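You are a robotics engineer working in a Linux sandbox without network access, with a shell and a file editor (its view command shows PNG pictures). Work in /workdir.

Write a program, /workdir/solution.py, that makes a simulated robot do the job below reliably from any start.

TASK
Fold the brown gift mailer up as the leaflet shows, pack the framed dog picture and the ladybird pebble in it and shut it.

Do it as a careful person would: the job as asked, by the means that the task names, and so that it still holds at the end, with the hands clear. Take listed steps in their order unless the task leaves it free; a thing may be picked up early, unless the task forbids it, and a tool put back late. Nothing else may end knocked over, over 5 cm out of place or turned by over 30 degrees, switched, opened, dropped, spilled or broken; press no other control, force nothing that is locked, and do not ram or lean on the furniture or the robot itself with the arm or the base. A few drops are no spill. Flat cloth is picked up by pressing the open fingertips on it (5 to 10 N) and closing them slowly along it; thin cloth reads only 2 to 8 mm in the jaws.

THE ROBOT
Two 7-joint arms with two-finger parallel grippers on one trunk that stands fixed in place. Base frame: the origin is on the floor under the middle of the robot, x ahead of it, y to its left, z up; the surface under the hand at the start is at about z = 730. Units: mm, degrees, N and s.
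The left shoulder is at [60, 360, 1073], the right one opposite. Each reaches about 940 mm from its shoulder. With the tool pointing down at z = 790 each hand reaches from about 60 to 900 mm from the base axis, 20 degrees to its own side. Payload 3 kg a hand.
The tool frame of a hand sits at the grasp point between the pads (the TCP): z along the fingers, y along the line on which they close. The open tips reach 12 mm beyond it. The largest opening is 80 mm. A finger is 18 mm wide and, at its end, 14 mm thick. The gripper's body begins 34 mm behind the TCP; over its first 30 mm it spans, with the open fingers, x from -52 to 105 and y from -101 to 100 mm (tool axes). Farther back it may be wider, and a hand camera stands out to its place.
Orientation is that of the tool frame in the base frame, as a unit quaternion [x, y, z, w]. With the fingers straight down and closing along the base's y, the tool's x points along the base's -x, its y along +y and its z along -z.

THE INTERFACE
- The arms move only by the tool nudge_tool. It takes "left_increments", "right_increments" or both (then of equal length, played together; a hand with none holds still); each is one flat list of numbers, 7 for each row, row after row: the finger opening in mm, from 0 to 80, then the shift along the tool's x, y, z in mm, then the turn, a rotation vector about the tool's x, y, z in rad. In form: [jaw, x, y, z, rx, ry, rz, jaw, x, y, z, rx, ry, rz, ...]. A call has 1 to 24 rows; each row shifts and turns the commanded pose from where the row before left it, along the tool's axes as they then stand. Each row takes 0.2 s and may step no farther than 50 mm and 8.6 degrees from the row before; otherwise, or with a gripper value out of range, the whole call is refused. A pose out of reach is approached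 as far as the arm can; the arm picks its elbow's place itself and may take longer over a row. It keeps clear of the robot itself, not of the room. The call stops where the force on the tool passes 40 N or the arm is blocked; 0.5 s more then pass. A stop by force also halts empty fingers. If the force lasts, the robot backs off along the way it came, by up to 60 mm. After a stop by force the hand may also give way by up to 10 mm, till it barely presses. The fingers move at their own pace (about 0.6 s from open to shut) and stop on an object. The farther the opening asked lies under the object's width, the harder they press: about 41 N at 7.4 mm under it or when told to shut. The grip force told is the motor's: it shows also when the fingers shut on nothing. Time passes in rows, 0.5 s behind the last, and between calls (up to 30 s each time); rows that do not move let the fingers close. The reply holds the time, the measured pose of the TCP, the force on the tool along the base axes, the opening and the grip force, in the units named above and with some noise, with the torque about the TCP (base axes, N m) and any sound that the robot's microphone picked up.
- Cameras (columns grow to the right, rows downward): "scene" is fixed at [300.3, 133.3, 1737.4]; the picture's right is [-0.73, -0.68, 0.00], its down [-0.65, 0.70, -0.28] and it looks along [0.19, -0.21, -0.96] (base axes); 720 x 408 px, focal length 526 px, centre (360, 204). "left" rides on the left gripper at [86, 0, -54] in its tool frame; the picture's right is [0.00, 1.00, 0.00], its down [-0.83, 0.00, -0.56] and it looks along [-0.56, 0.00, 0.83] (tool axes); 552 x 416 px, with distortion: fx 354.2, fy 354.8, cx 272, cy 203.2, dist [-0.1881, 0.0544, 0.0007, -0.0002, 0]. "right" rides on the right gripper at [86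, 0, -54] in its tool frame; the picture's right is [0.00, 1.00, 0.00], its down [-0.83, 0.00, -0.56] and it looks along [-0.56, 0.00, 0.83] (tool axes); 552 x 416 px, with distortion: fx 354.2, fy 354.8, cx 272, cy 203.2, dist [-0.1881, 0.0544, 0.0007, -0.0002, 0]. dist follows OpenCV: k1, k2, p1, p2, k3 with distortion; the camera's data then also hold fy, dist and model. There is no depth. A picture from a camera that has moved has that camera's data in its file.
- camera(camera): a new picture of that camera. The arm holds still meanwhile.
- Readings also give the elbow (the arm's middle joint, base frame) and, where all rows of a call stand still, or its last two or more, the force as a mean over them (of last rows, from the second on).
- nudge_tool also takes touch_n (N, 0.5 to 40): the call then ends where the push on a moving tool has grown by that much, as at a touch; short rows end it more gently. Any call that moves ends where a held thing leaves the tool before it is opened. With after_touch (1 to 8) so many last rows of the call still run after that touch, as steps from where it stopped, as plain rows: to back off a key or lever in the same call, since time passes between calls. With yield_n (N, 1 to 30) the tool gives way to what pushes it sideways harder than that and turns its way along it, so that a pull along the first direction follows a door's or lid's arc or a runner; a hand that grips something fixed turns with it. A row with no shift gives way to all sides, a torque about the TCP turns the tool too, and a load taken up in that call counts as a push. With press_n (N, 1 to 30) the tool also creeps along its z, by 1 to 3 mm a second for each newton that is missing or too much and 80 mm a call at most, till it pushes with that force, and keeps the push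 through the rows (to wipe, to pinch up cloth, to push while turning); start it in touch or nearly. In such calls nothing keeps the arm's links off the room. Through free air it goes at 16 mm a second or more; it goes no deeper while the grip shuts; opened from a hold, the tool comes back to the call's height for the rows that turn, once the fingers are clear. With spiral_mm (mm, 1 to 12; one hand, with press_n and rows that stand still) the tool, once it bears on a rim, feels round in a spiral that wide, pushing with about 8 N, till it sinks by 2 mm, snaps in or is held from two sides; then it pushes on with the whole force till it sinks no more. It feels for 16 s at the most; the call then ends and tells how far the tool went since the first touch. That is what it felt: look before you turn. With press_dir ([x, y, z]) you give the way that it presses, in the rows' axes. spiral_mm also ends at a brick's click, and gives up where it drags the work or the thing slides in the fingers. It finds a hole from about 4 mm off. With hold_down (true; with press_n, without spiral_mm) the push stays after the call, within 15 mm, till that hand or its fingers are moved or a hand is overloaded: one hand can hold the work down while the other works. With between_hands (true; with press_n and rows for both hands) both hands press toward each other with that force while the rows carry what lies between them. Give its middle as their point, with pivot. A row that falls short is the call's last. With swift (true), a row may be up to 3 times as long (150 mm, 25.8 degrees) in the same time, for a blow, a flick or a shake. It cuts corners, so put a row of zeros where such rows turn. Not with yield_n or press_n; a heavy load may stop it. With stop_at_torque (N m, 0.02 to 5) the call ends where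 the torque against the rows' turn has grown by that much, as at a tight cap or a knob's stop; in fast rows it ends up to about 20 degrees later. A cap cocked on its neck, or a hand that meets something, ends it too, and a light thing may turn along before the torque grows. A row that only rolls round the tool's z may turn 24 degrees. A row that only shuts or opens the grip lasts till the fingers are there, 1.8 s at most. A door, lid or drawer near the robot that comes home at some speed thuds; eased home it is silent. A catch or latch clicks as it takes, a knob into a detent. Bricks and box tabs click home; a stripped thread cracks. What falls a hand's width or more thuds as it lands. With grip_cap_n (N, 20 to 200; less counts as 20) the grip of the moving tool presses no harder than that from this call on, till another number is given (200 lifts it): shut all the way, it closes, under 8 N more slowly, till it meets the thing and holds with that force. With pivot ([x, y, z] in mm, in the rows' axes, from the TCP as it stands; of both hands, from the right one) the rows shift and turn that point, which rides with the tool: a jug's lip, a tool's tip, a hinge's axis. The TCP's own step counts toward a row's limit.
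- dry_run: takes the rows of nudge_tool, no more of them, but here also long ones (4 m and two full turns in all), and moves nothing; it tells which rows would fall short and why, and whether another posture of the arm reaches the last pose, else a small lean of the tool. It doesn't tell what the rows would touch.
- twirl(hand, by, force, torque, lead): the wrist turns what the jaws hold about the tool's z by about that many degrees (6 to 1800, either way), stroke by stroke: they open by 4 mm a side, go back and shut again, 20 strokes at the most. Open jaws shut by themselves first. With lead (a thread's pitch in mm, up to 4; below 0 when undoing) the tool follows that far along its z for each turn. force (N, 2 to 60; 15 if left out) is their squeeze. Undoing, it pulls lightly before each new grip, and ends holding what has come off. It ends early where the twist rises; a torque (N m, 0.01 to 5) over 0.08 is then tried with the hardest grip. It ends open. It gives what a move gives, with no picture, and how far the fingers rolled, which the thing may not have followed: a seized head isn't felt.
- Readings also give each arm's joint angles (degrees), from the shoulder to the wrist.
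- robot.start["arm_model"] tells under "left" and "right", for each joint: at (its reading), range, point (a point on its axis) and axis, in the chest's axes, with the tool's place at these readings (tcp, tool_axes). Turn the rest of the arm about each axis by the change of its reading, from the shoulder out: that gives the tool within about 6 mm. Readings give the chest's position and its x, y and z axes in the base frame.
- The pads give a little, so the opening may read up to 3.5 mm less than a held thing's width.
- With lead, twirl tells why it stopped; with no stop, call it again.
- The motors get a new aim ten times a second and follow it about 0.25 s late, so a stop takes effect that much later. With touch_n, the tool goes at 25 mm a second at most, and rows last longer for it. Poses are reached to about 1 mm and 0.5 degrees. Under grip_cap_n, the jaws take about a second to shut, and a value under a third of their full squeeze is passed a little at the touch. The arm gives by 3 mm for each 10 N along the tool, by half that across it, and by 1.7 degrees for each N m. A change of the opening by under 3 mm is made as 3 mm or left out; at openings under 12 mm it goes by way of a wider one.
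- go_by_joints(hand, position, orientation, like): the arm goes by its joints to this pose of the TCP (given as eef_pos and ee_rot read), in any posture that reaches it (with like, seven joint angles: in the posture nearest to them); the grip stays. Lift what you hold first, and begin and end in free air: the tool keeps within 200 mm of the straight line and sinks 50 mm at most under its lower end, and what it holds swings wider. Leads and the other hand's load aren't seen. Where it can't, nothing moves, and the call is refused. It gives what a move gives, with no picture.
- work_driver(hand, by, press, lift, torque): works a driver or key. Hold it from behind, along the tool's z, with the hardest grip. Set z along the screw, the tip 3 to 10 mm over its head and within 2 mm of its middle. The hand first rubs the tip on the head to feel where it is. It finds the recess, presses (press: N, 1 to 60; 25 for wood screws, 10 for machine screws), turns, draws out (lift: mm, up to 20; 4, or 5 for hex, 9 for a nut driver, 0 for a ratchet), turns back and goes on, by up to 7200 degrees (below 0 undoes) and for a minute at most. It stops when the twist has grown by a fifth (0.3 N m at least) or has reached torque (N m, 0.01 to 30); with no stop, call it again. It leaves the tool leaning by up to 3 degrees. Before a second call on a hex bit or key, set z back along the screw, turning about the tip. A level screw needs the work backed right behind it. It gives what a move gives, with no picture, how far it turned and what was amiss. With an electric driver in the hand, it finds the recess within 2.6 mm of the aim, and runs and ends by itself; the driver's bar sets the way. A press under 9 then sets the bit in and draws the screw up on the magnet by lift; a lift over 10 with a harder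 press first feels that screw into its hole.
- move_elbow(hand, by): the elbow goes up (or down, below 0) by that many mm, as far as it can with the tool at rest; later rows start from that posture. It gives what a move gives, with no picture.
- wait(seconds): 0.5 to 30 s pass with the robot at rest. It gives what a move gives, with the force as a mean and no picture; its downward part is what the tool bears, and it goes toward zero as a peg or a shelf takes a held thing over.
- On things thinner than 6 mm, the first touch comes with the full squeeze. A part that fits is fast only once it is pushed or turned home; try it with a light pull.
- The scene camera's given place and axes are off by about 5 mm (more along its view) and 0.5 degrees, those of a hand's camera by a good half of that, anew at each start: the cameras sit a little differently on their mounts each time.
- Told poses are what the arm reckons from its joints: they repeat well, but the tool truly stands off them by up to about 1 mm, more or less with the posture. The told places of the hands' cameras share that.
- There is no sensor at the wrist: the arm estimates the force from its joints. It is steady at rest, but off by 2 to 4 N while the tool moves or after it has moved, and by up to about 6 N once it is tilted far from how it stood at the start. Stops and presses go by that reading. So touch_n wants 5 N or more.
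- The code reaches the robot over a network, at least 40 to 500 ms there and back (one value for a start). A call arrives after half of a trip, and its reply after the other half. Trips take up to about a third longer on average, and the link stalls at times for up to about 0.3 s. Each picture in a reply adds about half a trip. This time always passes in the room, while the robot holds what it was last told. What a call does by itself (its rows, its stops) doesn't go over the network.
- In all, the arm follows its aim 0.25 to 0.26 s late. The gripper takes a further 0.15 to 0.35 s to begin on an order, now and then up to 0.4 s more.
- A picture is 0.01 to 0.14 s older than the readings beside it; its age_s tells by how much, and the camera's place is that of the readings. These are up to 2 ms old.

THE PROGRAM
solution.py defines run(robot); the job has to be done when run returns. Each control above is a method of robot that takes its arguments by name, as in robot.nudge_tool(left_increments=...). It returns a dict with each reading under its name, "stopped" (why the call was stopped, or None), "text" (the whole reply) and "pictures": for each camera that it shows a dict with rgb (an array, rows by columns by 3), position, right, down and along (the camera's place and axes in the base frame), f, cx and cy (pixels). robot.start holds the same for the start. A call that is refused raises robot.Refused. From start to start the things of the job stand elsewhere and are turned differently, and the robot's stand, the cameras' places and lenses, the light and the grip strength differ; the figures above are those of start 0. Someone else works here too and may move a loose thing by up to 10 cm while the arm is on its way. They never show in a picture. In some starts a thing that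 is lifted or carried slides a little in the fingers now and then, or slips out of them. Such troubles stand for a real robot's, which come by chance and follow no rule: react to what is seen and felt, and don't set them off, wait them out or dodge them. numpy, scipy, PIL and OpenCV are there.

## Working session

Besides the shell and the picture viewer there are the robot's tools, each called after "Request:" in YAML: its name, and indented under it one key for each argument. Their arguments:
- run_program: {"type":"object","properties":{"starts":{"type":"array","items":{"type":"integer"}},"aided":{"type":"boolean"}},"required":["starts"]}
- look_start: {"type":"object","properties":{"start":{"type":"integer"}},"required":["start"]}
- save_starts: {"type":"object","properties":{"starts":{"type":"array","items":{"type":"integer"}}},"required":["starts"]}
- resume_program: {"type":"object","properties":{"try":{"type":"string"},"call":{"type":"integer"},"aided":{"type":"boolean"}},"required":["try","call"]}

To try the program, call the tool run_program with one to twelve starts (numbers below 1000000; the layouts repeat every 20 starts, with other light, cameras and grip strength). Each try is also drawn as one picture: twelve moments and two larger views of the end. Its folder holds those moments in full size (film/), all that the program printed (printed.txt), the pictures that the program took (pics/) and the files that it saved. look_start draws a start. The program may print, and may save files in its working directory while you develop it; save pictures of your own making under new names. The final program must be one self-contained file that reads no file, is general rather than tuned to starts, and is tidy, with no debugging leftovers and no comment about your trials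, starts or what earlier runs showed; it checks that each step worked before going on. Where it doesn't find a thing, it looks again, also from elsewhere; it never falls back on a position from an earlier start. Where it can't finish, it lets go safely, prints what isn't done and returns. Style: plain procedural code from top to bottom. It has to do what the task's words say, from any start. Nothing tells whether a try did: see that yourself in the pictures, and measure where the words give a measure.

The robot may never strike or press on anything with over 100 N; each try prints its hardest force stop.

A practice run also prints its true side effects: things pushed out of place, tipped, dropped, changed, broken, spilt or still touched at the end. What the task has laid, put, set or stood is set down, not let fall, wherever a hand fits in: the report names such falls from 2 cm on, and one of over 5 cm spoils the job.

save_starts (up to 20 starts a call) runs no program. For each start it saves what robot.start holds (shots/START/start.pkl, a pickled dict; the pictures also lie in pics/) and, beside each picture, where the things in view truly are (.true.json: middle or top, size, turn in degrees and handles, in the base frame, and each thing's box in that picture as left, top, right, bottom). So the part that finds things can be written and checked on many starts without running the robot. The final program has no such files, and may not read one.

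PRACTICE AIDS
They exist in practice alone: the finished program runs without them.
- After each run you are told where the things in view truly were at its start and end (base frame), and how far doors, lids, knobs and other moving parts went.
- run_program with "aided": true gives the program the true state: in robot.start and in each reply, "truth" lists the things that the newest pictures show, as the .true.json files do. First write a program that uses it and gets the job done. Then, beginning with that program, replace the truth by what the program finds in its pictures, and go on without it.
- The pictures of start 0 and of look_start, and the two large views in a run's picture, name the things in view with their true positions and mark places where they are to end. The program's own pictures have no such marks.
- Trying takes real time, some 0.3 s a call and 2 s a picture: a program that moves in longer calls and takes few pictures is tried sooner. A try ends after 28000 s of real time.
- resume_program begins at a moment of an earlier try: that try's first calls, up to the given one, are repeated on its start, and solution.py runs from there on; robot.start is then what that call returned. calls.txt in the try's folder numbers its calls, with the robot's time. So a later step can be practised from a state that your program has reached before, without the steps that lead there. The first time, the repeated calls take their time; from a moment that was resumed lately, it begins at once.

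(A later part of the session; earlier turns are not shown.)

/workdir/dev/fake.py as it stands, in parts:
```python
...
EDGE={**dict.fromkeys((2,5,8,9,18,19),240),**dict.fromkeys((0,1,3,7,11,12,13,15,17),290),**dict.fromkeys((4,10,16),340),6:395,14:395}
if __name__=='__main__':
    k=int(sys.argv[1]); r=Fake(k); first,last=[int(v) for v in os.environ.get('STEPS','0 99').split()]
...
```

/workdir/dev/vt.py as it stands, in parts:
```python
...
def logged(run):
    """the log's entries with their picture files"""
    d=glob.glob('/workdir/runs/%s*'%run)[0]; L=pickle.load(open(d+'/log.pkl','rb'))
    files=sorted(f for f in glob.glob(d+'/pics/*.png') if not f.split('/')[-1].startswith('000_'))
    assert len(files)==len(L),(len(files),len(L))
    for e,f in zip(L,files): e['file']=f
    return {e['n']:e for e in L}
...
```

```bash
cd /workdir/dev; cat z_dev.py xrun.py mk.sh st.py tr.sh vt.py; ls ../runs/054_start11; cat ../runs/054_start11/printed.txt | tail -30
```

```text
# ================================================================ development wrapper
import pickle, traceback, time as _time
np.set_printoptions(precision=1, suppress=True, linewidth=200)
LOG=[]; TRACE=open('trace.txt','w'); DEV=dict(first=0,last=99,tries=3,setup=None)
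def _truth_of(r):
    t=r.get('truth') or []
    return t.get('things',t) if isinstance(t,dict) else t
def _short(n): return n.replace('brown gift mailer ','').replace('left ','L').replace('right ','R').replace('lid wing','wing').replace('wall top','top').replace(' wall','').replace(' flap','').replace(' ','')
def _tstr(t):
    T={x['name']:x for x in t}; m=T.get('brown gift mailer')
    return ('T%s y%.1f t%d '%(np.array(m['centre']),m['yaw'],m['tilt']) if m else 'T? ')+' '.join(DEV.get('fmt','%s=%.0f')%(_short(n),x['now']) for n,x in sorted(T.items()) if 'now' in x and abs(x['now'])>2.5)+''.join(' %s%s/%.0f/%s'%(k,[int(v) for v in x['centre']],x['yaw'],x.get('tilt')) for n,x in T.items() for k in ('dog','pebble') if k in n)
def _where(): return '>'.join('%s:%d'%(f.name,f.lineno) for f in traceback.extract_stack() if f.filename.endswith('solution.py') and f.name not in ('run','_where','call','_run','<module>','go','locate_','note'))
def note(*a): print(*a,file=TRACE,flush=True)
class Spy:
    def __init__(s,r): s.r=r; s.Refused=r.Refused; s.start=r.start; s.n=0; s.truth=[]
    def __getattr__(s,k):
        def call(**kw):
            s.n+=1
            try: r=getattr(s.r,k)(**kw)
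            except s.Refused as e: note('#%d'%s.n,k,_where(),'REFUSED',str(e)[:300]); raise
            if k=='camera':
                s.truth=_truth_of(r)
                LOG.append(dict(n=s.n,cam=kw['camera'],truth=s.truth,where=_where(),**{q:pickle.loads(pickle.dumps(S[q])) for q in ('box','folds','locked','mount','things')},**{q:S['reply'][q] for q in S['reply'] if q=='time' or 'eef' in q or 'ee_rot' in q or 'opening' in q}))
                pickle.dump(LOG,open('log.pkl','wb')); note('#%d'%s.n,'cam',kw['camera'],_where(),_tstr(s.truth))
            else:
                M=box_frame()[1]; hs=[h for h in (1,-1) if HAND[h]+'_increments' in kw or kw.get('hand')==HAND[h]]; out=''
                for h in hs:
                    n=HAND[h]; p=np.array(r[n+'_eef_pos']); R=Rotation.from_quat(r[n+'_ee_rot']).as_matrix()
                    out+=' |%s tip%s F%s o%.1f g%.0f q%s'%(n[0],to_box(p+12*R[:,2]),np.round(M.T@r[n+'_ft_force']).astype(int),r[n+'_opening'],r[n+'_grasp_force'],np.round(r[n+'_joint angles']).astype(int))
                snd=[l[l.index('heard'):][:60] for l in r['text'].split('\n') if 'heard' in l]
                note('#%d'%s.n,'t%.0f'%r['time'],k[:5],_where(),re.sub(r'\s+',' ',out),'STOP '+r['stopped'][:140] if r['stopped'] else '',*snd,'||',_tstr(_truth_of(r)) if _truth_of(r) else '')
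            return r
        return call
_fit=fit_mailer
def fit_mailer(views,calibrate=False):
    q=_fit(views,calibrate)
    note('   fit %.2f'%q,S['box'],' '.join('%s=%.0f'%(_short(n),a) for n,a in S['folds'].items() if abs(a)>2.5 and n not in S['locked']),S['mount'] if calibrate else '')
    return q
_find=find_thing
def find_thing(views,name,floor=0):
    p=_find(views,name,floor); note('   thing',name,p); return p
def run(robot):
    begin(robot); S['robot']=spy=Spy(robot)
    if DEV.get('state'): S.update(pickle.loads(bytes.fromhex(DEV['state'])))
    if DEV['setup']: DEV['setup']()
    for k,(what,step,*arguments) in enumerate(steps()):
        if not DEV['first']<=k<=DEV['last']: continue
        note('==',k,what,'from call',spy.n); pickle.dump({q:S[q] for q in S if q not in ('robot','reply','aim')},open('state%d.pkl'%k,'wb'))
        for tries in range(DEV['tries']):
            try: step(*arguments); break
            except (Trouble,robot.Refused) as e:
                msg=['TROUBLE',k,what,'call',spy.n,str(e)[:130],[f'{f.name}:{f.lineno}' for f in traceback.extract_tb(e.__traceback__)][1:-1]]
                print(*msg); note(*msg); spy.camera(camera='scene'); let_go()
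        else: print('GAVE UP'); return
    print('END t',S['reply']['time']); spy.camera(camera='scene')
def run(robot):
    begin(robot); S['robot']=spy=Spy(robot); S.update(pickle.loads(bytes.fromhex(DEV['state'])))
    try: exp()
    except Trouble as e: print('TROUBLE',e,[f'{f.name}:{f.lineno}' for f in traceback.extract_tb(e.__traceback__)][1:-1])
#!/bin/bash
# mk.sh [extra files]: build the development solution;  mk.sh final: the final one
cd /workdir/dev; F="a_lib.py b_see.py c_look.py d_fold.py e_side.py f_pack.py g_run.py"
if [ "$1" = final ]; then cat $F > ../solution.py; else cat $F z_dev.py "$@" > ../solution.py; fi
"""st.py RUNDIR STEP [extra.py...]: build a dev solution that starts with the state saved before that step."""
import sys, pickle, glob, re, subprocess, numpy as np
run=glob.glob('/workdir/runs/%s*'%sys.argv[1])[0]; k=int(sys.argv[2])
st=pickle.load(open(f'{run}/state{k}.pkl','rb')); st.pop('heard',None)
open('/workdir/tmp/_state.py','w').write('\nDEV.update(first=%d,state=%r)\n'%(k,pickle.dumps(st,protocol=2).hex()))
subprocess.run(['./mk.sh','/workdir/tmp/_state.py',*sys.argv[3:]])
print(run.split('/')[-1],[l for l in open(run+'/trace.txt') if l.startswith('== %d '%k)], open(run+'/calls.txt').read().count('\n'))
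#!/bin/bash
# tr.sh RUN [first last]: compact trace
awk -v a=${2:-0} -v b=${3:-9999} '{ if ($1 ~ /^#/) { n=substr($1,2)+0 } if (n>=a && n<=b) print }' /workdir/runs/$1*/trace.txt | sed -E 's/dog\[.*//; s/; the commanded pose is now the measured one//; s/ q\[[^]]*\]//g; s/>photo:[0-9]+//; s/stopped in //; s/ nudge / /' | sed -E "${DROP:-s/zzz//}" | cut -c1-${W:-300}
"""Offline vision helpers: exec the library and load logged pictures."""
import sys,glob,pickle,json,time,numpy as np,cv2
import vis
from model import layouts
exec(open('/workdir/dev/a_lib.py').read()+open('/workdir/dev/b_see.py').read())
np.set_printoptions(precision=1, suppress=True, linewidth=170)
def reset():
    S.update(folds=dict.fromkeys(PANELS,0.0),things={},mount={n:np.zeros(6) for n in HAND.values()}); set_box(470,0,-90)
def lv(path):
    c=vis.load(path); v=view_of('left' if 'left' in path.split('/')[-1] else 'right',c); v['pic']=c; return v
def shown(v):
    p=v['pic']; K=np.array([[p['f'],0,p['cx']],[0,p['fy'],p['cy']],[0,0,1]])
    g=cv2.initUndistortRectifyMap(K,p['dist'],None,v['lens'],(660,480),cv2.CV_32FC1)
    return np.ascontiguousarray(cv2.remap(p['rgb'],*g,cv2.INTER_LINEAR)[:,:,::-1])
def draw(v,k=1):
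    im=cv2.resize(shown(v),None,fx=k,fy=k,interpolation=cv2.INTER_CUBIC)
    for q in silhouette(v)[2]: cv2.circle(im,tuple(np.round(((q+.5)*k-.5)*16).astype(int)),16,(255,0,0),-1,cv2.LINE_AA,4)
    for q in find_edges(v,3)[0][3]: cv2.circle(im,tuple(np.round(((q+.5)*k-.5)*16).astype(int)),12,(0,255,0),-1,cv2.LINE_AA,4)
    return im
CEN={'':(0,0),'front wall':(0,-81),'back wall':(0,81),'lid':(0,161),'tuck flap':(0,236)}
def flat_truth(things):
    """sub-mm pose of the flat blank from the rounded part centres"""
    T={t['name'][18:]:t for t in things if t['name'].startswith('brown') and 'centre' in t}
    if '' not in T: return None
    ref=dict(CEN)
    for s,n in HAND.items():
        for k,(u,v) in {'outer wall':(113,0),'wall top':(146,0),'inner wall':(177.6,0),'front ear':(102.4,-79.7),'back ear':(102.4,79.7),'lid wing':(93.3,160.2)}.items(): ref[n+' '+k]=(s*u,v)
    ks=[k for k in ref if k in T and abs(T[k]['centre'][2]-731)<1.5]
    A=np.array([ref[k] for k in ks],float); B=np.array([T[k]['centre'][:2] for k in ks],float)
    f=lambda b:(b[:2]+A@turn(W,b[2])[:2,:2].T-B).ravel()
    r=least_squares(f,[*T['']['centre'][:2],T['']['yaw']]); return r.x,np.abs(r.fun).max()
FULL={'front':'front wall','back':'back wall','lid':'lid','tuck':'tuck flap',**{h+' '+a:h+' '+b for h in ('left','right') for a,b in (('front ear','front ear'),('back ear','back ear'),('outer','outer wall'),('top','wall top'),('inner','inner wall'),('wing','lid wing'))}}
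def logged(run):
    """the log's entries with their picture files"""
    d=glob.glob('/workdir/runs/%s*'%run)[0]; L=pickle.load(open(d+'/log.pkl','rb'))
    files=sorted(f for f in glob.glob(d+'/pics/*.png') if not f.split('/')[-1].startswith('000_'))
    assert len(files)==len(L),(len(files),len(L))
    for e,f in zip(L,files): e['file']=f
    return {e['n']:e for e in L}
def restore(e):
    import copy
    S.update({k:copy.deepcopy(e[k]) for k in ('box','folds','locked','mount','things')})
def true_folds(*es):
    T={t['name'][18:]:t for e in es for t in e['truth']}
    return {k:T[v]['now'] for k,v in FULL.items() if v in T and 'now' in T[v]}
def cardmap(v): return cv2.cvtColor(((v['card']+1)*127).astype(np.uint8),cv2.COLOR_GRAY2BGR)
calls.txt
film
film.png
log.pkl
pics
printed.txt
solution.py
state0.pkl
state1.pkl
state10.pkl
state11.pkl
state2.pkl
state3.pkl
state4.pkl
state5.pkl
state6.pkl
state7.pkl
state8.pkl
state9.pkl
trace.txt
TROUBLE 11 pack the pebble call 259 stopped in row 11 (left hand): the force on the tool passed its limit at 51 N (the readings are from after the stop); the commande ['pack:1026']
TROUBLE 11 pack the pebble call 281 the pebble is not to be seen ['pack:1020', 'pick:591', 'carrier:584']
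TROUBLE 11 pack the pebble call 303 the pebble is not to be seen ['pack:1020', 'pick:591', 'carrier:584']
GAVE UP
```

```bash
cd /workdir/dev; grep -n "^==" ../runs/054_start11/trace.txt; W=260 ./tr.sh 054_start11 225 265
```

```text
1:== 0 find the mailer from call 0
11:== 1 move the picture aside from call 6
25:== 2 move the pebble aside from call 17
39:== 3 fold the front wall from call 28
64:== 4 raise the back wall from call 48
106:== 5 crease the back wall from call 86
127:== 6 fold the right ears from call 104
161:== 7 fold the left ears from call 133
194:== 8 lock the left side from call 162
232:== 9 lock the right side from call 195
270:== 10 pack the picture from call 229
291:== 11 pack the pebble from call 246
#225 t585 fold_side:997>close_side:976  |r tip[79.1 -1. 26.9] F[-2 -1 0] o12.4 g0 |l tip[-54.9 -52.3 39.5] F[-1 0 1] o2.9 g23 STOP row 24 (right hand): the held thing left the tool || T[439.   0. 733.] y-89.0 t1 front=89 Lbackear=89 Lfrontear=89 Linner=89 Lout
#226 t587 fold_side:997>close_side:976  |r tip[80.5 -0.9 26.3] F[-2 -1 -1] o9.8 g2 |l tip[-53.8 -52.6 39. ] F[-3 0 9] o2.9 g23  || T[439.  -1. 733.] y-89.0 t1 front=88 Lbackear=89 Lfrontear=89 Linner=89 Louter=90 Ltop=90 Rbackear=90 Rfrontear=90 Rinner=102 Rou
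#227 t592 fold_side:997>close_side:978  |r tip[80.4 -0.1 15.7] F[ 4 -3 15] o10.4 g3  heard: click || T[439.  -1. 731.] y-89.0 t0 back=89 front=88 Lbackear=89 Lfrontear=89 Linner=89 Louter=90 Ltop=90 Rbackear=90 Rfrontear=90 Rinner=88 Router=90 Rtop=91 
#228 t596 fold_side:997>close_side:981  |r tip[190.2 -9.9 149. ] F[-1 2 -1] o80.0 g0  || T[439.  -2. 732.] y-90.0 t1 back=89 front=89 Lbackear=89 Lfrontear=89 Linner=89 Louter=90 Ltop=90 lid=4 Rfrontear=89 Rinner=89 
#229 t601 fold_side:1001>drop_front:864  |l tip[-230.1 -30.2 149.6] F[0 0 2] o44.3 g0  || T[437.  -2. 731.] y-90.0 t0 Lfrontear=89 Louter=90 Ltop=90 lid=5 Rbackear=89 Rfrontear=89 Rinner=89 Router=90 Rtop=90 
== 10 pack the picture from call 229
#230 t605 go_by pack:1017>locate:534>retire:506>ready:197  |r tip[225.2 1.2 319.9] F[-2 0 -2] o80.0 g0  || T[437.  -2. 731.] y-90.0 t0 back=89 front=89 Lbackear=89 Lfrontear=89 Linner=89 Louter=90 Ltop=90 lid=5 Rtop=90 
#231 t606 go_by pack:1017>locate:534>retire:506>ready:197  |l tip[-225.3 2.3 319.7] F[-2 1 2] o44.3 g0  || T[437.  -2. 731.] y-90.0 t0 Linner=89 Louter=90 Ltop=90 lid=5 Rbackear=89 Rfrontear=89 Rinner=89 Router=90 Rtop=90 
#232 t608 pack:1017>locate:534>retire:507  |r tip[225. 1.4 319.9] F[-2 0 -1] o80.0 g0 |l tip[-224.7 3.2 320. ] F[-2 0 1] o80.0 g0  || T[437.  -2. 731.] y-90.0 t0 Linner=89 Louter=90 Ltop=90 lid=5 Rbackear=89 Rfrontear=89 Rinner=89 Router=90 Rtop=90 
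#233 cam right pack:1017>locate:538 T[437.  -2. 731.] y-90.0 t0 Linner=89 Louter=90 Ltop=90 lid=5 Rbackear=89 Rfrontear=89 Rinner=89 Router=90 Rtop=90 
#234 cam left pack:1017>locate:538 T[437.  -2. 731.] y-90.0 t0 Linner=89 Louter=90 Ltop=90 lid=5 Rbackear=89 Rfrontear=89 Rinner=89 Router=90 Rtop=90 
   fit 0.91 [437.3  -1.7 -89.9] lid=4 
#235 t614 pack:1020>pick:592  |r tip[390.2 24. 85.1] F[0 0 0] o80.0 g0  || T[437.  -2. 731.] y-90.0 t0 Louter=90 Ltop=90 lid=5 Rbackear=89 Rfrontear=89 Rinner=89 Router=90 Rtop=90 
#236 cam right pack:1020>pick:593 T[437.  -2. 731.] y-90.0 t0 Louter=90 Ltop=90 lid=5 Rbackear=89 Rfrontear=89 Rinner=89 Router=90 Rtop=90 
   thing picture [ 473.5 -392.9   -0.1]
#237 t616 pack:1020>pick:598  |r tip[389.9 24.1 39.9] F[-1 -1 1] o80.0 g0  || T[437.  -2. 731.] y-90.0 t0 Louter=90 Ltop=90 lid=5 Rbackear=89 Rfrontear=89 Rinner=89 Router=90 Rtop=90 
#238 t619 pack:1020>pick:600  |r tip[391.4 24.1 4.4] F[0 2 1] o55.3 g23  || T[437.  -2. 731.] y-90.0 t0 Louter=90 Ltop=90 lid=5 Rbackear=89 Rfrontear=89 Rinner=89 Router=90 Rtop=90 
#239 t620 pack:1020>pick:602  |r tip[391.6 23.8 16.8] F[-1 1 -1] o55.3 g23  || T[437.  -2. 731.] y-90.0 t0 Louter=90 Ltop=90 lid=5 Rbackear=89 Rfrontear=89 Rinner=89 Router=90 Rtop=90 
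#240 cam right pack:1020>pick:603 T[437.  -2. 731.] y-90.0 t0 Louter=90 Ltop=90 lid=5 Rbackear=89 Rfrontear=89 Rinner=89 Router=90 Rtop=90 
#241 t625 pack:1022  |r tip[159.7 -9. 84.7] F[-2 1 -3] o55.3 g23  || T[437.  -2. 731.] y-90.0 t0 back=89 front=89 Linner=89 Ltop=90 lid=5 Rbackear=89 Rfrontear=89 Rinner=89 Router=90 Rtop=90 
#242 cam right pack:1024 T[437.  -2. 731.] y-90.0 t0 back=89 front=89 Linner=89 Ltop=90 lid=5 Rbackear=89 Rfrontear=89 Rinner=89 Router=90 Rtop=90 
#243 t629 pack:1026  |r tip[19.3 -8. 17.1] F[-2 1 0] o55.3 g23  || T[438.  -1. 731.] y-90.0 t0 back=89 front=89 Lfrontear=89 Linner=89 Louter=90 Ltop=90 lid=5 Rbackear=89 Rfrontear=89 Rinner=89 Router=90 Rtop=90 
#244 t632 pack:1029  |r tip[ 17.2 1.6 129. ] F[-1 -1 -1] o80.0 g0  || T[438.  -2. 734.] y-89.0 t3 back=89 front=89 Ltop=90 lid=4 Rbackear=89 Rfrontear=89 Rinner=89 Router=90 Rtop=90 
#245 cam right pack:1030 T[438.  -2. 734.] y-89.0 t3 back=89 front=89 Ltop=90 lid=4 Rbackear=89 Rfrontear=89 Rinner=89 Router=90 Rtop=90 
   thing picture [447.1 -20.6   0.6]
#246 t635 pack:1031  |r tip[230. -12.2 139.6] F[-2 0 -1] o80.0 g0  || T[438.  -3. 731.] y-89.0 t0 back=89 front=89 Ltop=90 lid=5 Rbackear=89 Rfrontear=89 Rinner=89 Router=90 Rtop=90 
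== 11 pack the pebble from call 246
#247 t639 go_by pack:1017>locate:534>retire:506>ready:197  |r tip[225.2 2.1 320.8] F[-2 0 0] o80.0 g0  || T[438.  -3. 731.] y-89.0 t0 Linner=89 Louter=90 Ltop=90 lid=5 Rbackear=89 Rfrontear=89 Rinner=89 Router=90 Rtop=90 
#248 t640 pack:1017>locate:534>retire:507  |r tip[224.8 2.5 319.1] F[-3 0 0] o80.0 g0 |l tip[-224.9 3.3 320.1] F[-3 0 2] o80.0 g0  || T[438.  -3. 731.] y-89.0 t0 Linner=89 Louter=90 Ltop=90 lid=5 Rbackear=89 Rfrontear=89 Rinner=89 Router=90 Rtop=90 
#249 cam right pack:1017>locate:538 T[438.  -3. 731.] y-89.0 t0 Linner=89 Louter=90 Ltop=90 lid=5 Rbackear=89 Rfrontear=89 Rinner=89 Router=90 Rtop=90 
#250 cam left pack:1017>locate:538 T[438.  -3. 731.] y-89.0 t0 Linner=89 Louter=90 Ltop=90 lid=5 Rbackear=89 Rfrontear=89 Rinner=89 Router=90 Rtop=90 
   fit 0.90 [437.9  -2.7 -89.5] lid=5 
#251 t645 pack:1020>pick:592  |l tip[-431.5 41.7 84.8] F[-1 2 0] o80.0 g0  || T[438.  -3. 731.] y-89.0 t0 Louter=90 Ltop=90 lid=5 Rbackear=89 Rfrontear=89 Rinner=89 Router=90 Rtop=90 
#252 cam left pack:1020>pick:593 T[438.  -3. 731.] y-89.0 t0 Louter=90 Ltop=90 lid=5 Rbackear=89 Rfrontear=89 Rinner=89 Router=90 Rtop=90 
   thing pebble [475.1 430.1  -9.9]
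#253 t647 pack:1020>pick:598  |l tip[-431.8 40.9 39.1] F[-3 0 3] o80.0 g0  || T[438.  -3. 731.] y-89.0 t0 Lbackear=89 Louter=90 lid=5 Rbackear=89 Rfrontear=89 Rinner=89 Router=90 Rtop=90 
#254 t651 pack:1020>pick:600  |l tip[-432.6 41.3 4.9] F[-1 3 3] o39.6 g23  || T[438.  -3. 731.] y-89.0 t0 Lbackear=89 Louter=90 lid=5 Rbackear=89 Rfrontear=89 Rinner=89 Router=90 Rtop=90 
#255 t652 pack:1020>pick:602  |l tip[-432.4 41.6 17. ] F[-2 1 0] o39.6 g22  || T[438.  -3. 731.] y-89.0 t0 Lbackear=89 Louter=90 lid=5 Rbackear=89 Rfrontear=89 Rinner=89 Router=90 Rtop=90 
#256 cam left pack:1020>pick:603 T[438.  -3. 731.] y-89.0 t0 Lbackear=89 Louter=90 lid=5 Rbackear=89 Rfrontear=89 Rinner=89 Router=90 Rtop=90 
#257 t656 pack:1022  |l tip[-160.6 -9.2 86.3] F[-2 2 0] o39.6 g23  || T[438.  -3. 731.] y-89.0 t0 back=89 front=89 Lbackear=89 Lfrontear=89 Linner=89 Louter=90 Ltop=90 lid=5 Rinner=89 Rtop=90 
#258 cam left pack:1024 T[438.  -3. 731.] y-89.0 t0 back=89 front=89 Lbackear=89 Lfrontear=89 Linner=89 Louter=90 Ltop=90 lid=5 Rinner=89 Rtop=90 
#259 t660 pack:1026  |l tip[-25.4 -7.7 61.1] F[-2 1 5] o39.0 g22 STOP row 11 (left hand): the force on the tool passed its limit at 51 N (the readings are from after the stop); the commanded pose is  || T[436. -34. 731.] y-96.0 t0 back=89 front=89 Lbackear=90 
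TROUBLE 11 pack the pebble call 259 row 11 (left hand): the force on the tool passed its limit at 51 N (the readings are from after the stop); the commande ['pack:1026']
#260 cam scene  T[436. -34. 731.] y-96.0 t0 back=89 front=89 Lbackear=89 Lfrontear=89 Linner=84 Louter=90 Ltop=95 lid=5 Rinner=89 Rtop=90 
#261 t662 let_go:1152  |l tip[-25.4 -7.2 61.2] F[-2 2 4] o39.0 g22 STOP row 2 (left hand): the force on the tool changed by as much as was asked; the commanded pose now lies on the row's line, as far a || T[436. -34. 731.] y-96.0 t0 back=89 front=89 Lbackear=8
#262 t665 let_go:1163  |l tip[-25.4 -8.6 120.9] F[1 2 0] o49.1 g0  || T[436. -32. 731.] y-96.0 t0 back=89 front=89 Lbackear=89 Lfrontear=89 Linner=85 Louter=90 Ltop=94 lid=4 Rtop=90 
#263 t667 let_go:1163  |l tip[-25.2 -8.3 190.6] F[-1 1 0] o49.1 g0  || T[436. -32. 731.] y-96.0 t0 back=89 front=89 Lbackear=89 Lfrontear=89 Linner=85 Louter=90 Ltop=94 lid=4 Rtop=90 
#264 t671 go_by pack:1017>locate:534>retire:506>ready:197  |l tip[-224.5 3.6 320.3] F[-1 1 0] o49.1 g0  || T[436. -32. 731.] y-96.0 t0 Lbackear=89 Lfrontear=89 Linner=85 Louter=90 Ltop=94 lid=4 Rinner=89 Router=90 Rtop=90 
#265 t672 pack:1017>locate:534>retire:507  |r tip[224.9 0. 320.1] F[0 1 0] o80.0 g0 |l tip[-225.3 4.4 319.1] F[0 2 0] o80.0 g0  || T[436. -32. 731.] y-96.0 t0 Lbackear=89 Lfrontear=89 Linner=85 Louter=90 Ltop=94 lid=4 Rinner=89 Router=90 Rtop=90 
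```

```bash
cd /workdir/dev; for k in 13 12 4 2 8; do echo "--- $k"; cat ../runs/054_start$k/printed.txt | cut -c1-220; grep "^== 1[01]" ../runs/054_start$k/trace.txt; done
```

```text
--- 13
TROUBLE 3 fold the front wall call 54 the front panel stands at only 6 degrees ['fold_front:708', 'check_fold:547']
TROUBLE 11 pack the pebble call 288 the pebble does not lie well in the box ['pack:1032']
TROUBLE 11 pack the pebble call 307 the pebble is not to be seen ['pack:1020', 'pick:591', 'carrier:584']
TROUBLE 11 pack the pebble call 329 the pebble is not to be seen ['pack:1020', 'pick:591', 'carrier:584']
GAVE UP
== 10 pack the picture from call 255
== 11 pack the pebble from call 272
--- 12
TROUBLE 6 fold the right ears call 134 stopped in row 10 (left hand): the force on the tool passed its limit at 40 N (the readings are from after the stop); the commande ['fold_ears:908', 'fold_front_ear:879']
TROUBLE 9 lock the right side call 244 stopped (left hand): the force on the tool passed its limit at 40 N (the readings are from after the stop); the commanded pose is  ['fold_side:993', 'raise_side:943', 'ready:202']
TROUBLE 9 lock the right side call 280 stopped in row 14 (left hand): the force on the tool passed its limit at 40 N (the readings are from after the stop); the commande ['fold_side:997', 'close_side:975']
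TROUBLE 11 pack the pebble call 340 the pebble does not lie well in the box ['pack:1032']
TROUBLE 11 pack the pebble call 359 the pebble is not to be seen ['pack:1020', 'pick:591', 'carrier:584']
TROUBLE 11 pack the pebble call 381 the pebble is not to be seen ['pack:1020', 'pick:591', 'carrier:584']
GAVE UP
== 10 pack the picture from call 307
== 11 pack the pebble from call 324
--- 4
TROUBLE 11 pack the pebble call 262 the pebble does not lie well in the box ['pack:1032']
TROUBLE 11 pack the pebble call 281 the pebble is not to be seen ['pack:1020', 'pick:591', 'carrier:584']
TROUBLE 11 pack the pebble call 303 the pebble is not to be seen ['pack:1020', 'pick:591', 'carrier:584']
GAVE UP
== 10 pack the picture from call 229
== 11 pack the pebble from call 246
--- 2
TROUBLE 11 pack the pebble call 277 the pebble does not lie well in the box ['pack:1032']
TROUBLE 11 pack the pebble call 296 the pebble is not to be seen ['pack:1020', 'pick:591', 'carrier:584']
TROUBLE 11 pack the pebble call 318 the pebble is not to be seen ['pack:1020', 'pick:591', 'carrier:584']
GAVE UP
== 10 pack the picture from call 244
== 11 pack the pebble from call 261
--- 8
TROUBLE 11 pack the pebble call 278 the pebble does not lie well in the box ['pack:1032']
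TROUBLE 11 pack the pebble call 297 the pebble is not to be seen ['pack:1020', 'pick:591', 'carrier:584']
TROUBLE 11 pack the pebble call 319 the pebble is not to be seen ['pack:1020', 'pick:591', 'carrier:584']
GAVE UP
== 10 pack the picture from call 245
== 11 pack the pebble from call 262
```

```bash
cd /workdir/dev; cat > /workdir/tmp/mont.py <<'EOF'
import sys,cv2,numpy as np
sys.path.insert(0,'/workdir/dev')
from vt import *
def mont(items,out,cols=2,w=552):
    ims=[]
    for run,n in items:
        L=logged(run); e=L[n]; im=cv2.imread(e['file']); im=cv2.resize(im,(w,int(w*416/552)))
        cv2.putText(im,'%s #%d'%(run,n),(4,16),0,0.5,(0,0,255),1); ims.append(im)
    while len(ims)%cols: ims.append(np.zeros_like(ims[0]))
    cv2.imwrite(out,np.vstack([np.hstack(ims[i:i+cols]) for i in range(0,len(ims),cols)]))
if __name__=='__main__':
    mont([(a.split(':')[0],int(a.split(':')[1])) for a in sys.argv[2:]],'/workdir/tmp/m.png',int(sys.argv[1]))
EOF
python3 /workdir/tmp/mont.py 2 054_start11:252 054_start11:256 054_start11:258 054_start11:260; grep -E "^#(252|256|258|259|260|262) " ../runs/054_start11/trace.txt | sed -E 's/.*(dog\[.*)/\1/' | cut -c1-200
```

```text
dog[441, -21, 741]/0/0 pebble[475, 430, 740]/7/0
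dog[441, -21, 741]/0/0 pebble[475, 430, 752]/6/1
dog[441, -21, 741]/0/0 pebble[427, 158, 821]/17/0
dog[436, -53, 741]/-7/0 pebble[429, 23, 795]/14/5
dog[436, -53, 741]/-7/0 pebble[429, 23, 795]/14/5
dog[436, -51, 741]/-6/0 pebble[428, 23, 743]/12/0
```

View /workdir/tmp/m.png

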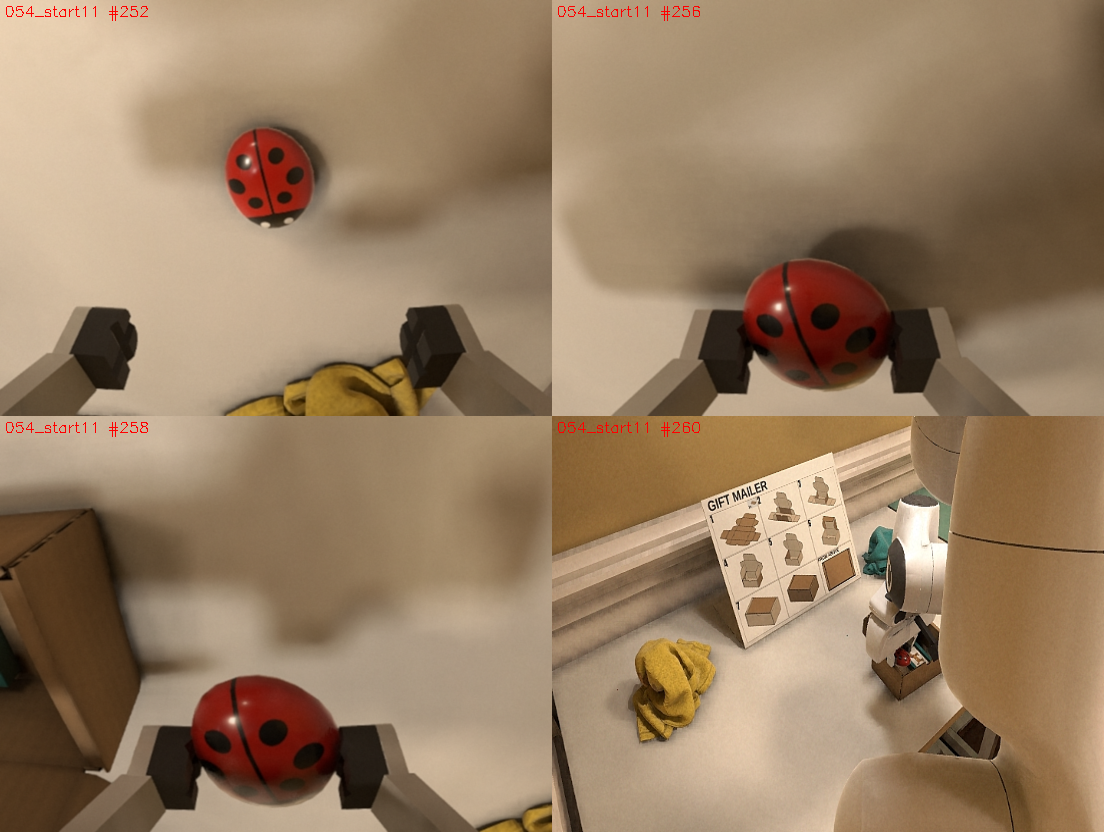

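```bash
cd /workdir/dev; for k in 13 12 4 2 8; do echo "--- $k"; grep -E "pack:10(22|26|29|31)" ../runs/054_start$k/trace.txt | sed -E 's/ q\[[^]]*\]//g; s/ nudge / /; s/ (back|front|[LR][a-z]+)=[0-9]+//g' | cut -c1-200; done
```

```text
--- 13
#267 t611 pack:1022  |r tip[160.1 -10.6 83.8] F[ 0 -2 1] o55.3 g30  || T[434.   0. 731.] y-90.0 t0 lid=5 dog[434, -160, 818]/-179/0
#269 t614 pack:1026  |r tip[ 19.5 -11.3 16.3] F[-1 -1 -2] o55.3 g30  || T[434.   0. 731.] y-90.0 t0 lid=5 dog[433, -20, 750]/-179/0
#270 t618 pack:1029  |r tip[ 17.4 -1.8 128.6] F[-2 -2 0] o80.0 g0  || T[434.  -1. 734.] y-89.0 t2 lid=4 dog[433, -19, 743]/-179/2
#272 t620 pack:1031  |r tip[230.3 -12.8 138.4] F[-2 -1 -1] o80.0 g0  || T[434.  -1. 731.] y-89.0 t0 lid=5 dog[432, -19, 741]/-179/0
#283 t637 pack:1022  |l tip[-160.2 -9.9 85. ] F[2 2 0] o39.5 g30  || T[434.  -1. 731.] y-89.0 t0 lid=5 dog[432, -19, 741]/-179/0 pebble[427, 160, 820]/17/0
#285 t640 pack:1026  |l tip[-28.5 -9.6 20.2] F[0 1 1] o39.5 g30  || T[434.  -1. 731.] y-90.0 t0 lid=5 dog[433, -19, 741]/-179/0 pebble[429, 28, 755]/17/0
#286 t644 pack:1029  |l tip[-25.5 0.5 129.3] F[1 0 1] o80.0 g0  || T[434.  -1. 733.] y-90.0 t2 dog[433, -25, 742]/-178/2 pebble[430, 24, 744]/17/2
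#288 t646 pack:1031  |l tip[-230.5 -11.6 139.8] F[2 1 0] o80.0 g0  || T[434.  -1. 731.] y-90.0 t0 lid=5 dog[433, -25, 741]/-178/0 pebble[429, 24, 743]/17/0
--- 12
#319 t730 pack:1022  |r tip[160.5 -10.7 84.7] F[2 0 0] o55.2 g38  || T[440.   2. 731.] y-89.0 t0 lid=4 dog[447, -159, 818]/-178/0
#321 t734 pack:1026  |r tip[ 20.4 -11. 17.2] F[1 0 2] o55.2 g38  || T[440.   2. 731.] y-89.0 t0 lid=4 dog[442, -19, 750]/-178/0
#322 t737 pack:1029  |r tip[ 17.1 -1.3 128.6] F[1 1 0] o80.0 g0  || T[441.   2. 734.] y-89.0 t2 lid=4 dog[442, -16, 743]/-178/2
#324 t740 pack:1031  |r tip[230.4 -12.6 139.6] F[-1 2 0] o80.0 g0  || T[440.   2. 731.] y-89.0 t0 lid=4 dog[442, -16, 741]/-178/0
#335 t758 pack:1022  |l tip[-160.1 -10.2 84.5] F[1 0 0] o40.0 g37  || T[440.   2. 731.] y-89.0 t0 lid=4 dog[442, -16, 741]/-178/0 pebble[428, 162, 819]/25/1
#337 t762 pack:1026  |l tip[-26.9 -10.3 22. ] F[-1 -1 5] o40.0 g37  || T[440.   2. 731.] y-89.0 t0 lid=4 dog[442, -17, 741]/-178/0 pebble[432, 29, 757]/25/1
#338 t766 pack:1029  |l tip[-24.3 -0.5 128.3] F[-1 1 0] o80.0 g0  || T[441.   2. 732.] y-89.0 t1 dog[443, -18, 742]/-177/1 pebble[432, 30, 744]/19/1
#340 t768 pack:1031  |l tip[-229.8 -11.9 139.4] F[ 0 1 -2] o80.0 g0  || T[441.   2. 731.] y-89.0 t0 lid=4 dog[442, -18, 741]/-177/0 pebble[432, 30, 743]/19/0
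--- 4
#241 t616 pack:1022  |r tip[161.1 -10.9 84.3] F[ 3 -1 -3] o55.1 g38  || T[441.  -2. 731.] y-90.0 t0 lid=5 dog[442, -163, 818]/180/0 pebble[528, 395, 740]/14/0
#243 t620 pack:1026  |r tip[ 20.3 -11.1 17.7] F[ 1 -1 -1] o55.1 g38  || T[441.  -2. 731.] y-90.0 t0 lid=5 dog[443, -22, 752]/180/0 pebble[528, 395, 740]/14/0
#244 t623 pack:1029  |r tip[ 17.8 -1.3 129.2] F[ 0 -1 0] o80.0 g0  || T[441.  -3. 734.] y-90.0 t3 lid=5 dog[444, -21, 743]/180/3 pebble[528, 395, 740]/14/0
#246 t626 pack:1031  |r tip[231. -12.8 139. ] F[ 0 -2 -1] o80.0 g0  || T[441.  -3. 731.] y-90.0 t0 lid=5 dog[443, -21, 741]/180/0 pebble[528, 395, 740]/14/0
#257 t646 pack:1022  |l tip[-160.2 -11. 85.4] F[-3 1 0] o38.9 g38  || T[441.  -3. 731.] y-90.0 t0 lid=5 dog[443, -21, 741]/180/0 pebble[432, 157, 820]/12/0
#259 t650 pack:1026  |l tip[-27.3 -10.8 21.5] F[0 1 0] o38.9 g38  || T[441.  -6. 731.] y-93.0 t0 lid=6 dog[443, -25, 741]/177/0 pebble[431, 25, 756]/12/0
#260 t654 pack:1029  |l tip[-24.9 -0.6 129.9] F[-1 0 -1] o80.0 g0  || T[441.  -3. 732.] y-93.0 t1 dog[443, -25, 742]/179/1 pebble[432, 24, 744]/9/1
#262 t656 pack:1031  |l tip[-230.2 -13.2 140.4] F[-2 1 2] o80.0 g0  || T[441.  -3. 731.] y-93.0 t0 lid=5 dog[443, -25, 741]/179/0 pebble[432, 24, 743]/9/0
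--- 2
#256 t556 pack:1022  |r tip[160. -11.3 84.6] F[1 0 0] o55.1 g41  || T[442.   0. 731.] y-91.0 t0 lid=5 dog[439, -160, 818]/178/0 pebble[479, 429, 740]/10/0
#258 t560 pack:1026  |r tip[ 19.9 -10.5 17.8] F[ 1 -2 0] o55.1 g41  || T[442.   0. 731.] y-91.0 t0 lid=5 dog[444, -20, 751]/178/0 pebble[479, 429, 740]/10/0
#259 t563 pack:1029  |r tip[ 17.1 -1. 129.4] F[ 2 0 -1] o79.9 g0  || T[442.   0. 734.] y-91.0 t3 lid=4 dog[444, -17, 743]/178/3 pebble[479, 429, 740]/10/0
#261 t564 pack:1031  |r tip[230.1 -13.9 139.3] F[-2 0 -1] o79.9 g0  || T[442.   0. 731.] y-91.0 t0 lid=5 dog[443, -17, 741]/178/0 pebble[479, 429, 740]/10/0
#272 t582 pack:1022  |l tip[-159.7 -9.9 84.4] F[ 1 -1 1] o39.1 g41  || T[442.   0. 731.] y-91.0 t0 lid=5 dog[443, -17, 741]/178/0 pebble[436, 160, 820]/10/1
#274 t585 pack:1026  |l tip[-26.9 -9.2 22. ] F[ 0 -2 4] o39.1 g40  || T[442.   0. 731.] y-91.0 t0 lid=5 dog[443, -17, 741]/178/0 pebble[433, 27, 757]/11/1
#275 t588 pack:1029  |l tip[-24.2 -0.4 129. ] F[ 0 -2 2] o79.9 g0  || T[443.   1. 732.] y-91.0 t1 dog[444, -21, 742]/180/1 pebble[434, 27, 744]/8/1
#277 t590 pack:1031  |l tip[-228.9 -12.4 139.7] F[ 2 -1 2] o79.9 g0  || T[443.   1. 731.] y-91.0 t0 lid=5 dog[444, -21, 741]/180/0 pebble[434, 27, 743]/8/0
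--- 8
#257 t607 pack:1022  |r tip[160.4 -10.9 84.2] F[0 0 2] o55.1 g39  || T[442.   1. 731.] y-89.0 t0 lid=5 dog[445, -159, 819]/-179/0 pebble[424, 395, 740]/7/0
#259 t611 pack:1026  |r tip[ 20. -11.3 17.5] F[-1 -1 2] o55.1 g39  || T[442.   1. 731.] y-89.0 t0 lid=5 dog[442, -19, 752]/-179/0 pebble[424, 395, 740]/7/0
#260 t614 pack:1029  |r tip[ 17.5 -1.2 129.2] F[ 1 -2 4] o79.9 g0  || T[442.   1. 734.] y-89.0 t2 lid=4 dog[443, -16, 743]/-179/2 pebble[424, 395, 740]/7/0
#262 t617 pack:1031  |r tip[230.6 -12.9 139.4] F[ 0 -1 2] o79.9 g0  || T[442.   1. 731.] y-89.0 t0 lid=4 dog[442, -16, 741]/-179/0 pebble[424, 395, 740]/7/0
#273 t636 pack:1022  |l tip[-160.2 -9.5 85. ] F[ 1 -1 -2] o39.6 g38  || T[442.   1. 731.] y-89.0 t0 lid=4 dog[442, -16, 741]/-179/0 pebble[432, 162, 820]/15/0
#275 t639 pack:1026  |l tip[-27.3 -8.6 21.6] F[ 2 -1 1] o39.6 g38  || T[443.   1. 731.] y-90.0 t0 lid=4 dog[442, -16, 741]/-180/0 pebble[436, 29, 757]/15/0
#276 t643 pack:1029  |l tip[-24.9 1.1 130. ] F[2 0 0] o79.9 g0  || T[443.   1. 733.] y-90.0 t1 dog[443, -19, 742]/-178/1 pebble[436, 29, 744]/12/1
#278 t645 pack:1031  |l tip[-229.7 -12.1 140.3] F[3 0 0] o79.9 g0  || T[443.   1. 731.] y-90.0 t0 lid=5 dog[443, -19, 741]/-178/0 pebble[436, 29, 743]/12/0
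```

```bash
cd /workdir/dev; for k in 13 12 4 2 8; do grep -E "cam .*pack:1030" ../runs/054_start$k/trace.txt | cut -d' ' -f1 | tr '\n' ' '; echo; done; python3 /workdir/tmp/mont.py 3 054_start4:245 054_start4:261 054_start13:287 054_start12:339 054_start2:276 054_start8:277
```

```text
#271 #287 
#323 #339 
#245 #261 
#260 #276 
#261 #277 
```

View /workdir/tmp/m.png

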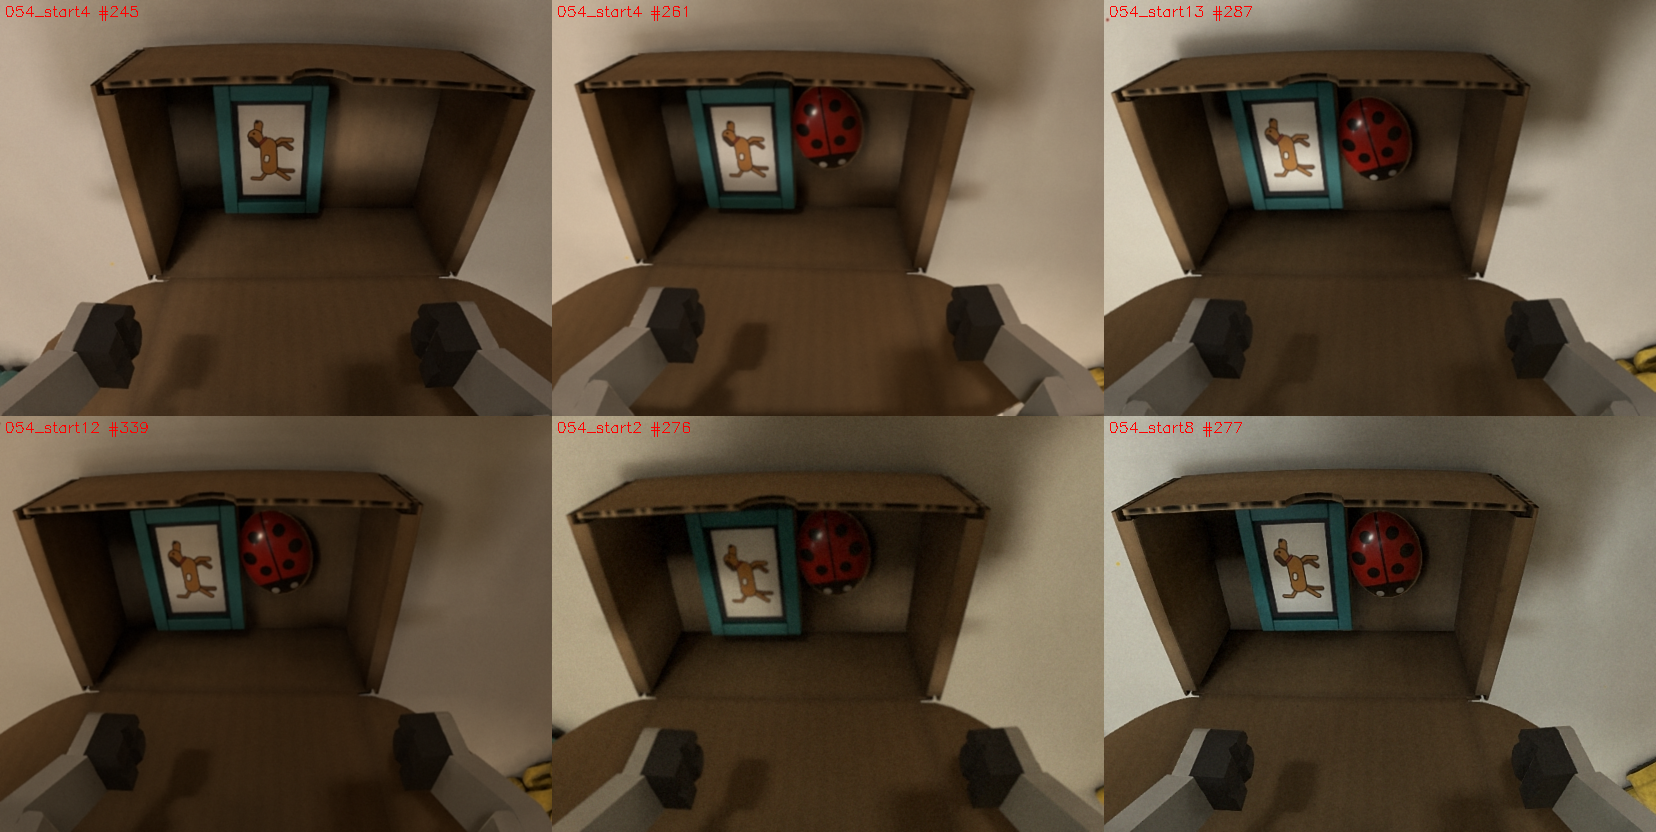

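```bash
cd /workdir/dev; python3 /workdir/tmp/mont.py 3 054_start4:236 054_start4:240 054_start4:242 054_start4:266 054_start4:267 054_start4:258 2>&1 | tail -1; grep -E "^#26[3-9]|^#27[0-2]" ../runs/054_start4/trace.txt | cut -c1-70
```

```text
KeyError: 266
#263 cam scene  T[441.  -3. 731.] y-93.0 t0 back=89 front=89 Lbackear=
#264 t660 nudge let_go:1163  |l tip[-229.8 -12.8 200.4] F[1 1 0] o80.0
#265 t661 nudge let_go:1163  |l tip[-229.6 -12.4 270.3] F[-2 1 0] o80.
#266 t665 go_by pack:1017>locate:534>retire:506>ready:197  |l tip[-224
#267 t666 nudge pack:1017>locate:534>retire:507  |r tip[225.3 1.3 319.
#268 cam right pack:1017>locate:538>photo:290 T[441.  -3. 731.] y-93.0
#269 cam left pack:1017>locate:538>photo:290 T[441.  -3. 731.] y-93.0 
#270 t671 nudge pack:1020>pick:591>carrier:584>seek:567  |r tip[277.6 
#271 cam right pack:1020>pick:591>carrier:584>seek:568>photo:290 T[441
#272 cam left pack:1020>pick:591>carrier:584>seek:568>photo:290 T[441.
```

```bash
cd /workdir/dev; python3 /workdir/tmp/mont.py 3 054_start4:236 054_start4:240 054_start4:242 054_start4:268 054_start4:269 054_start4:258 2>&1 | tail -1
```

```text
(no output)
```

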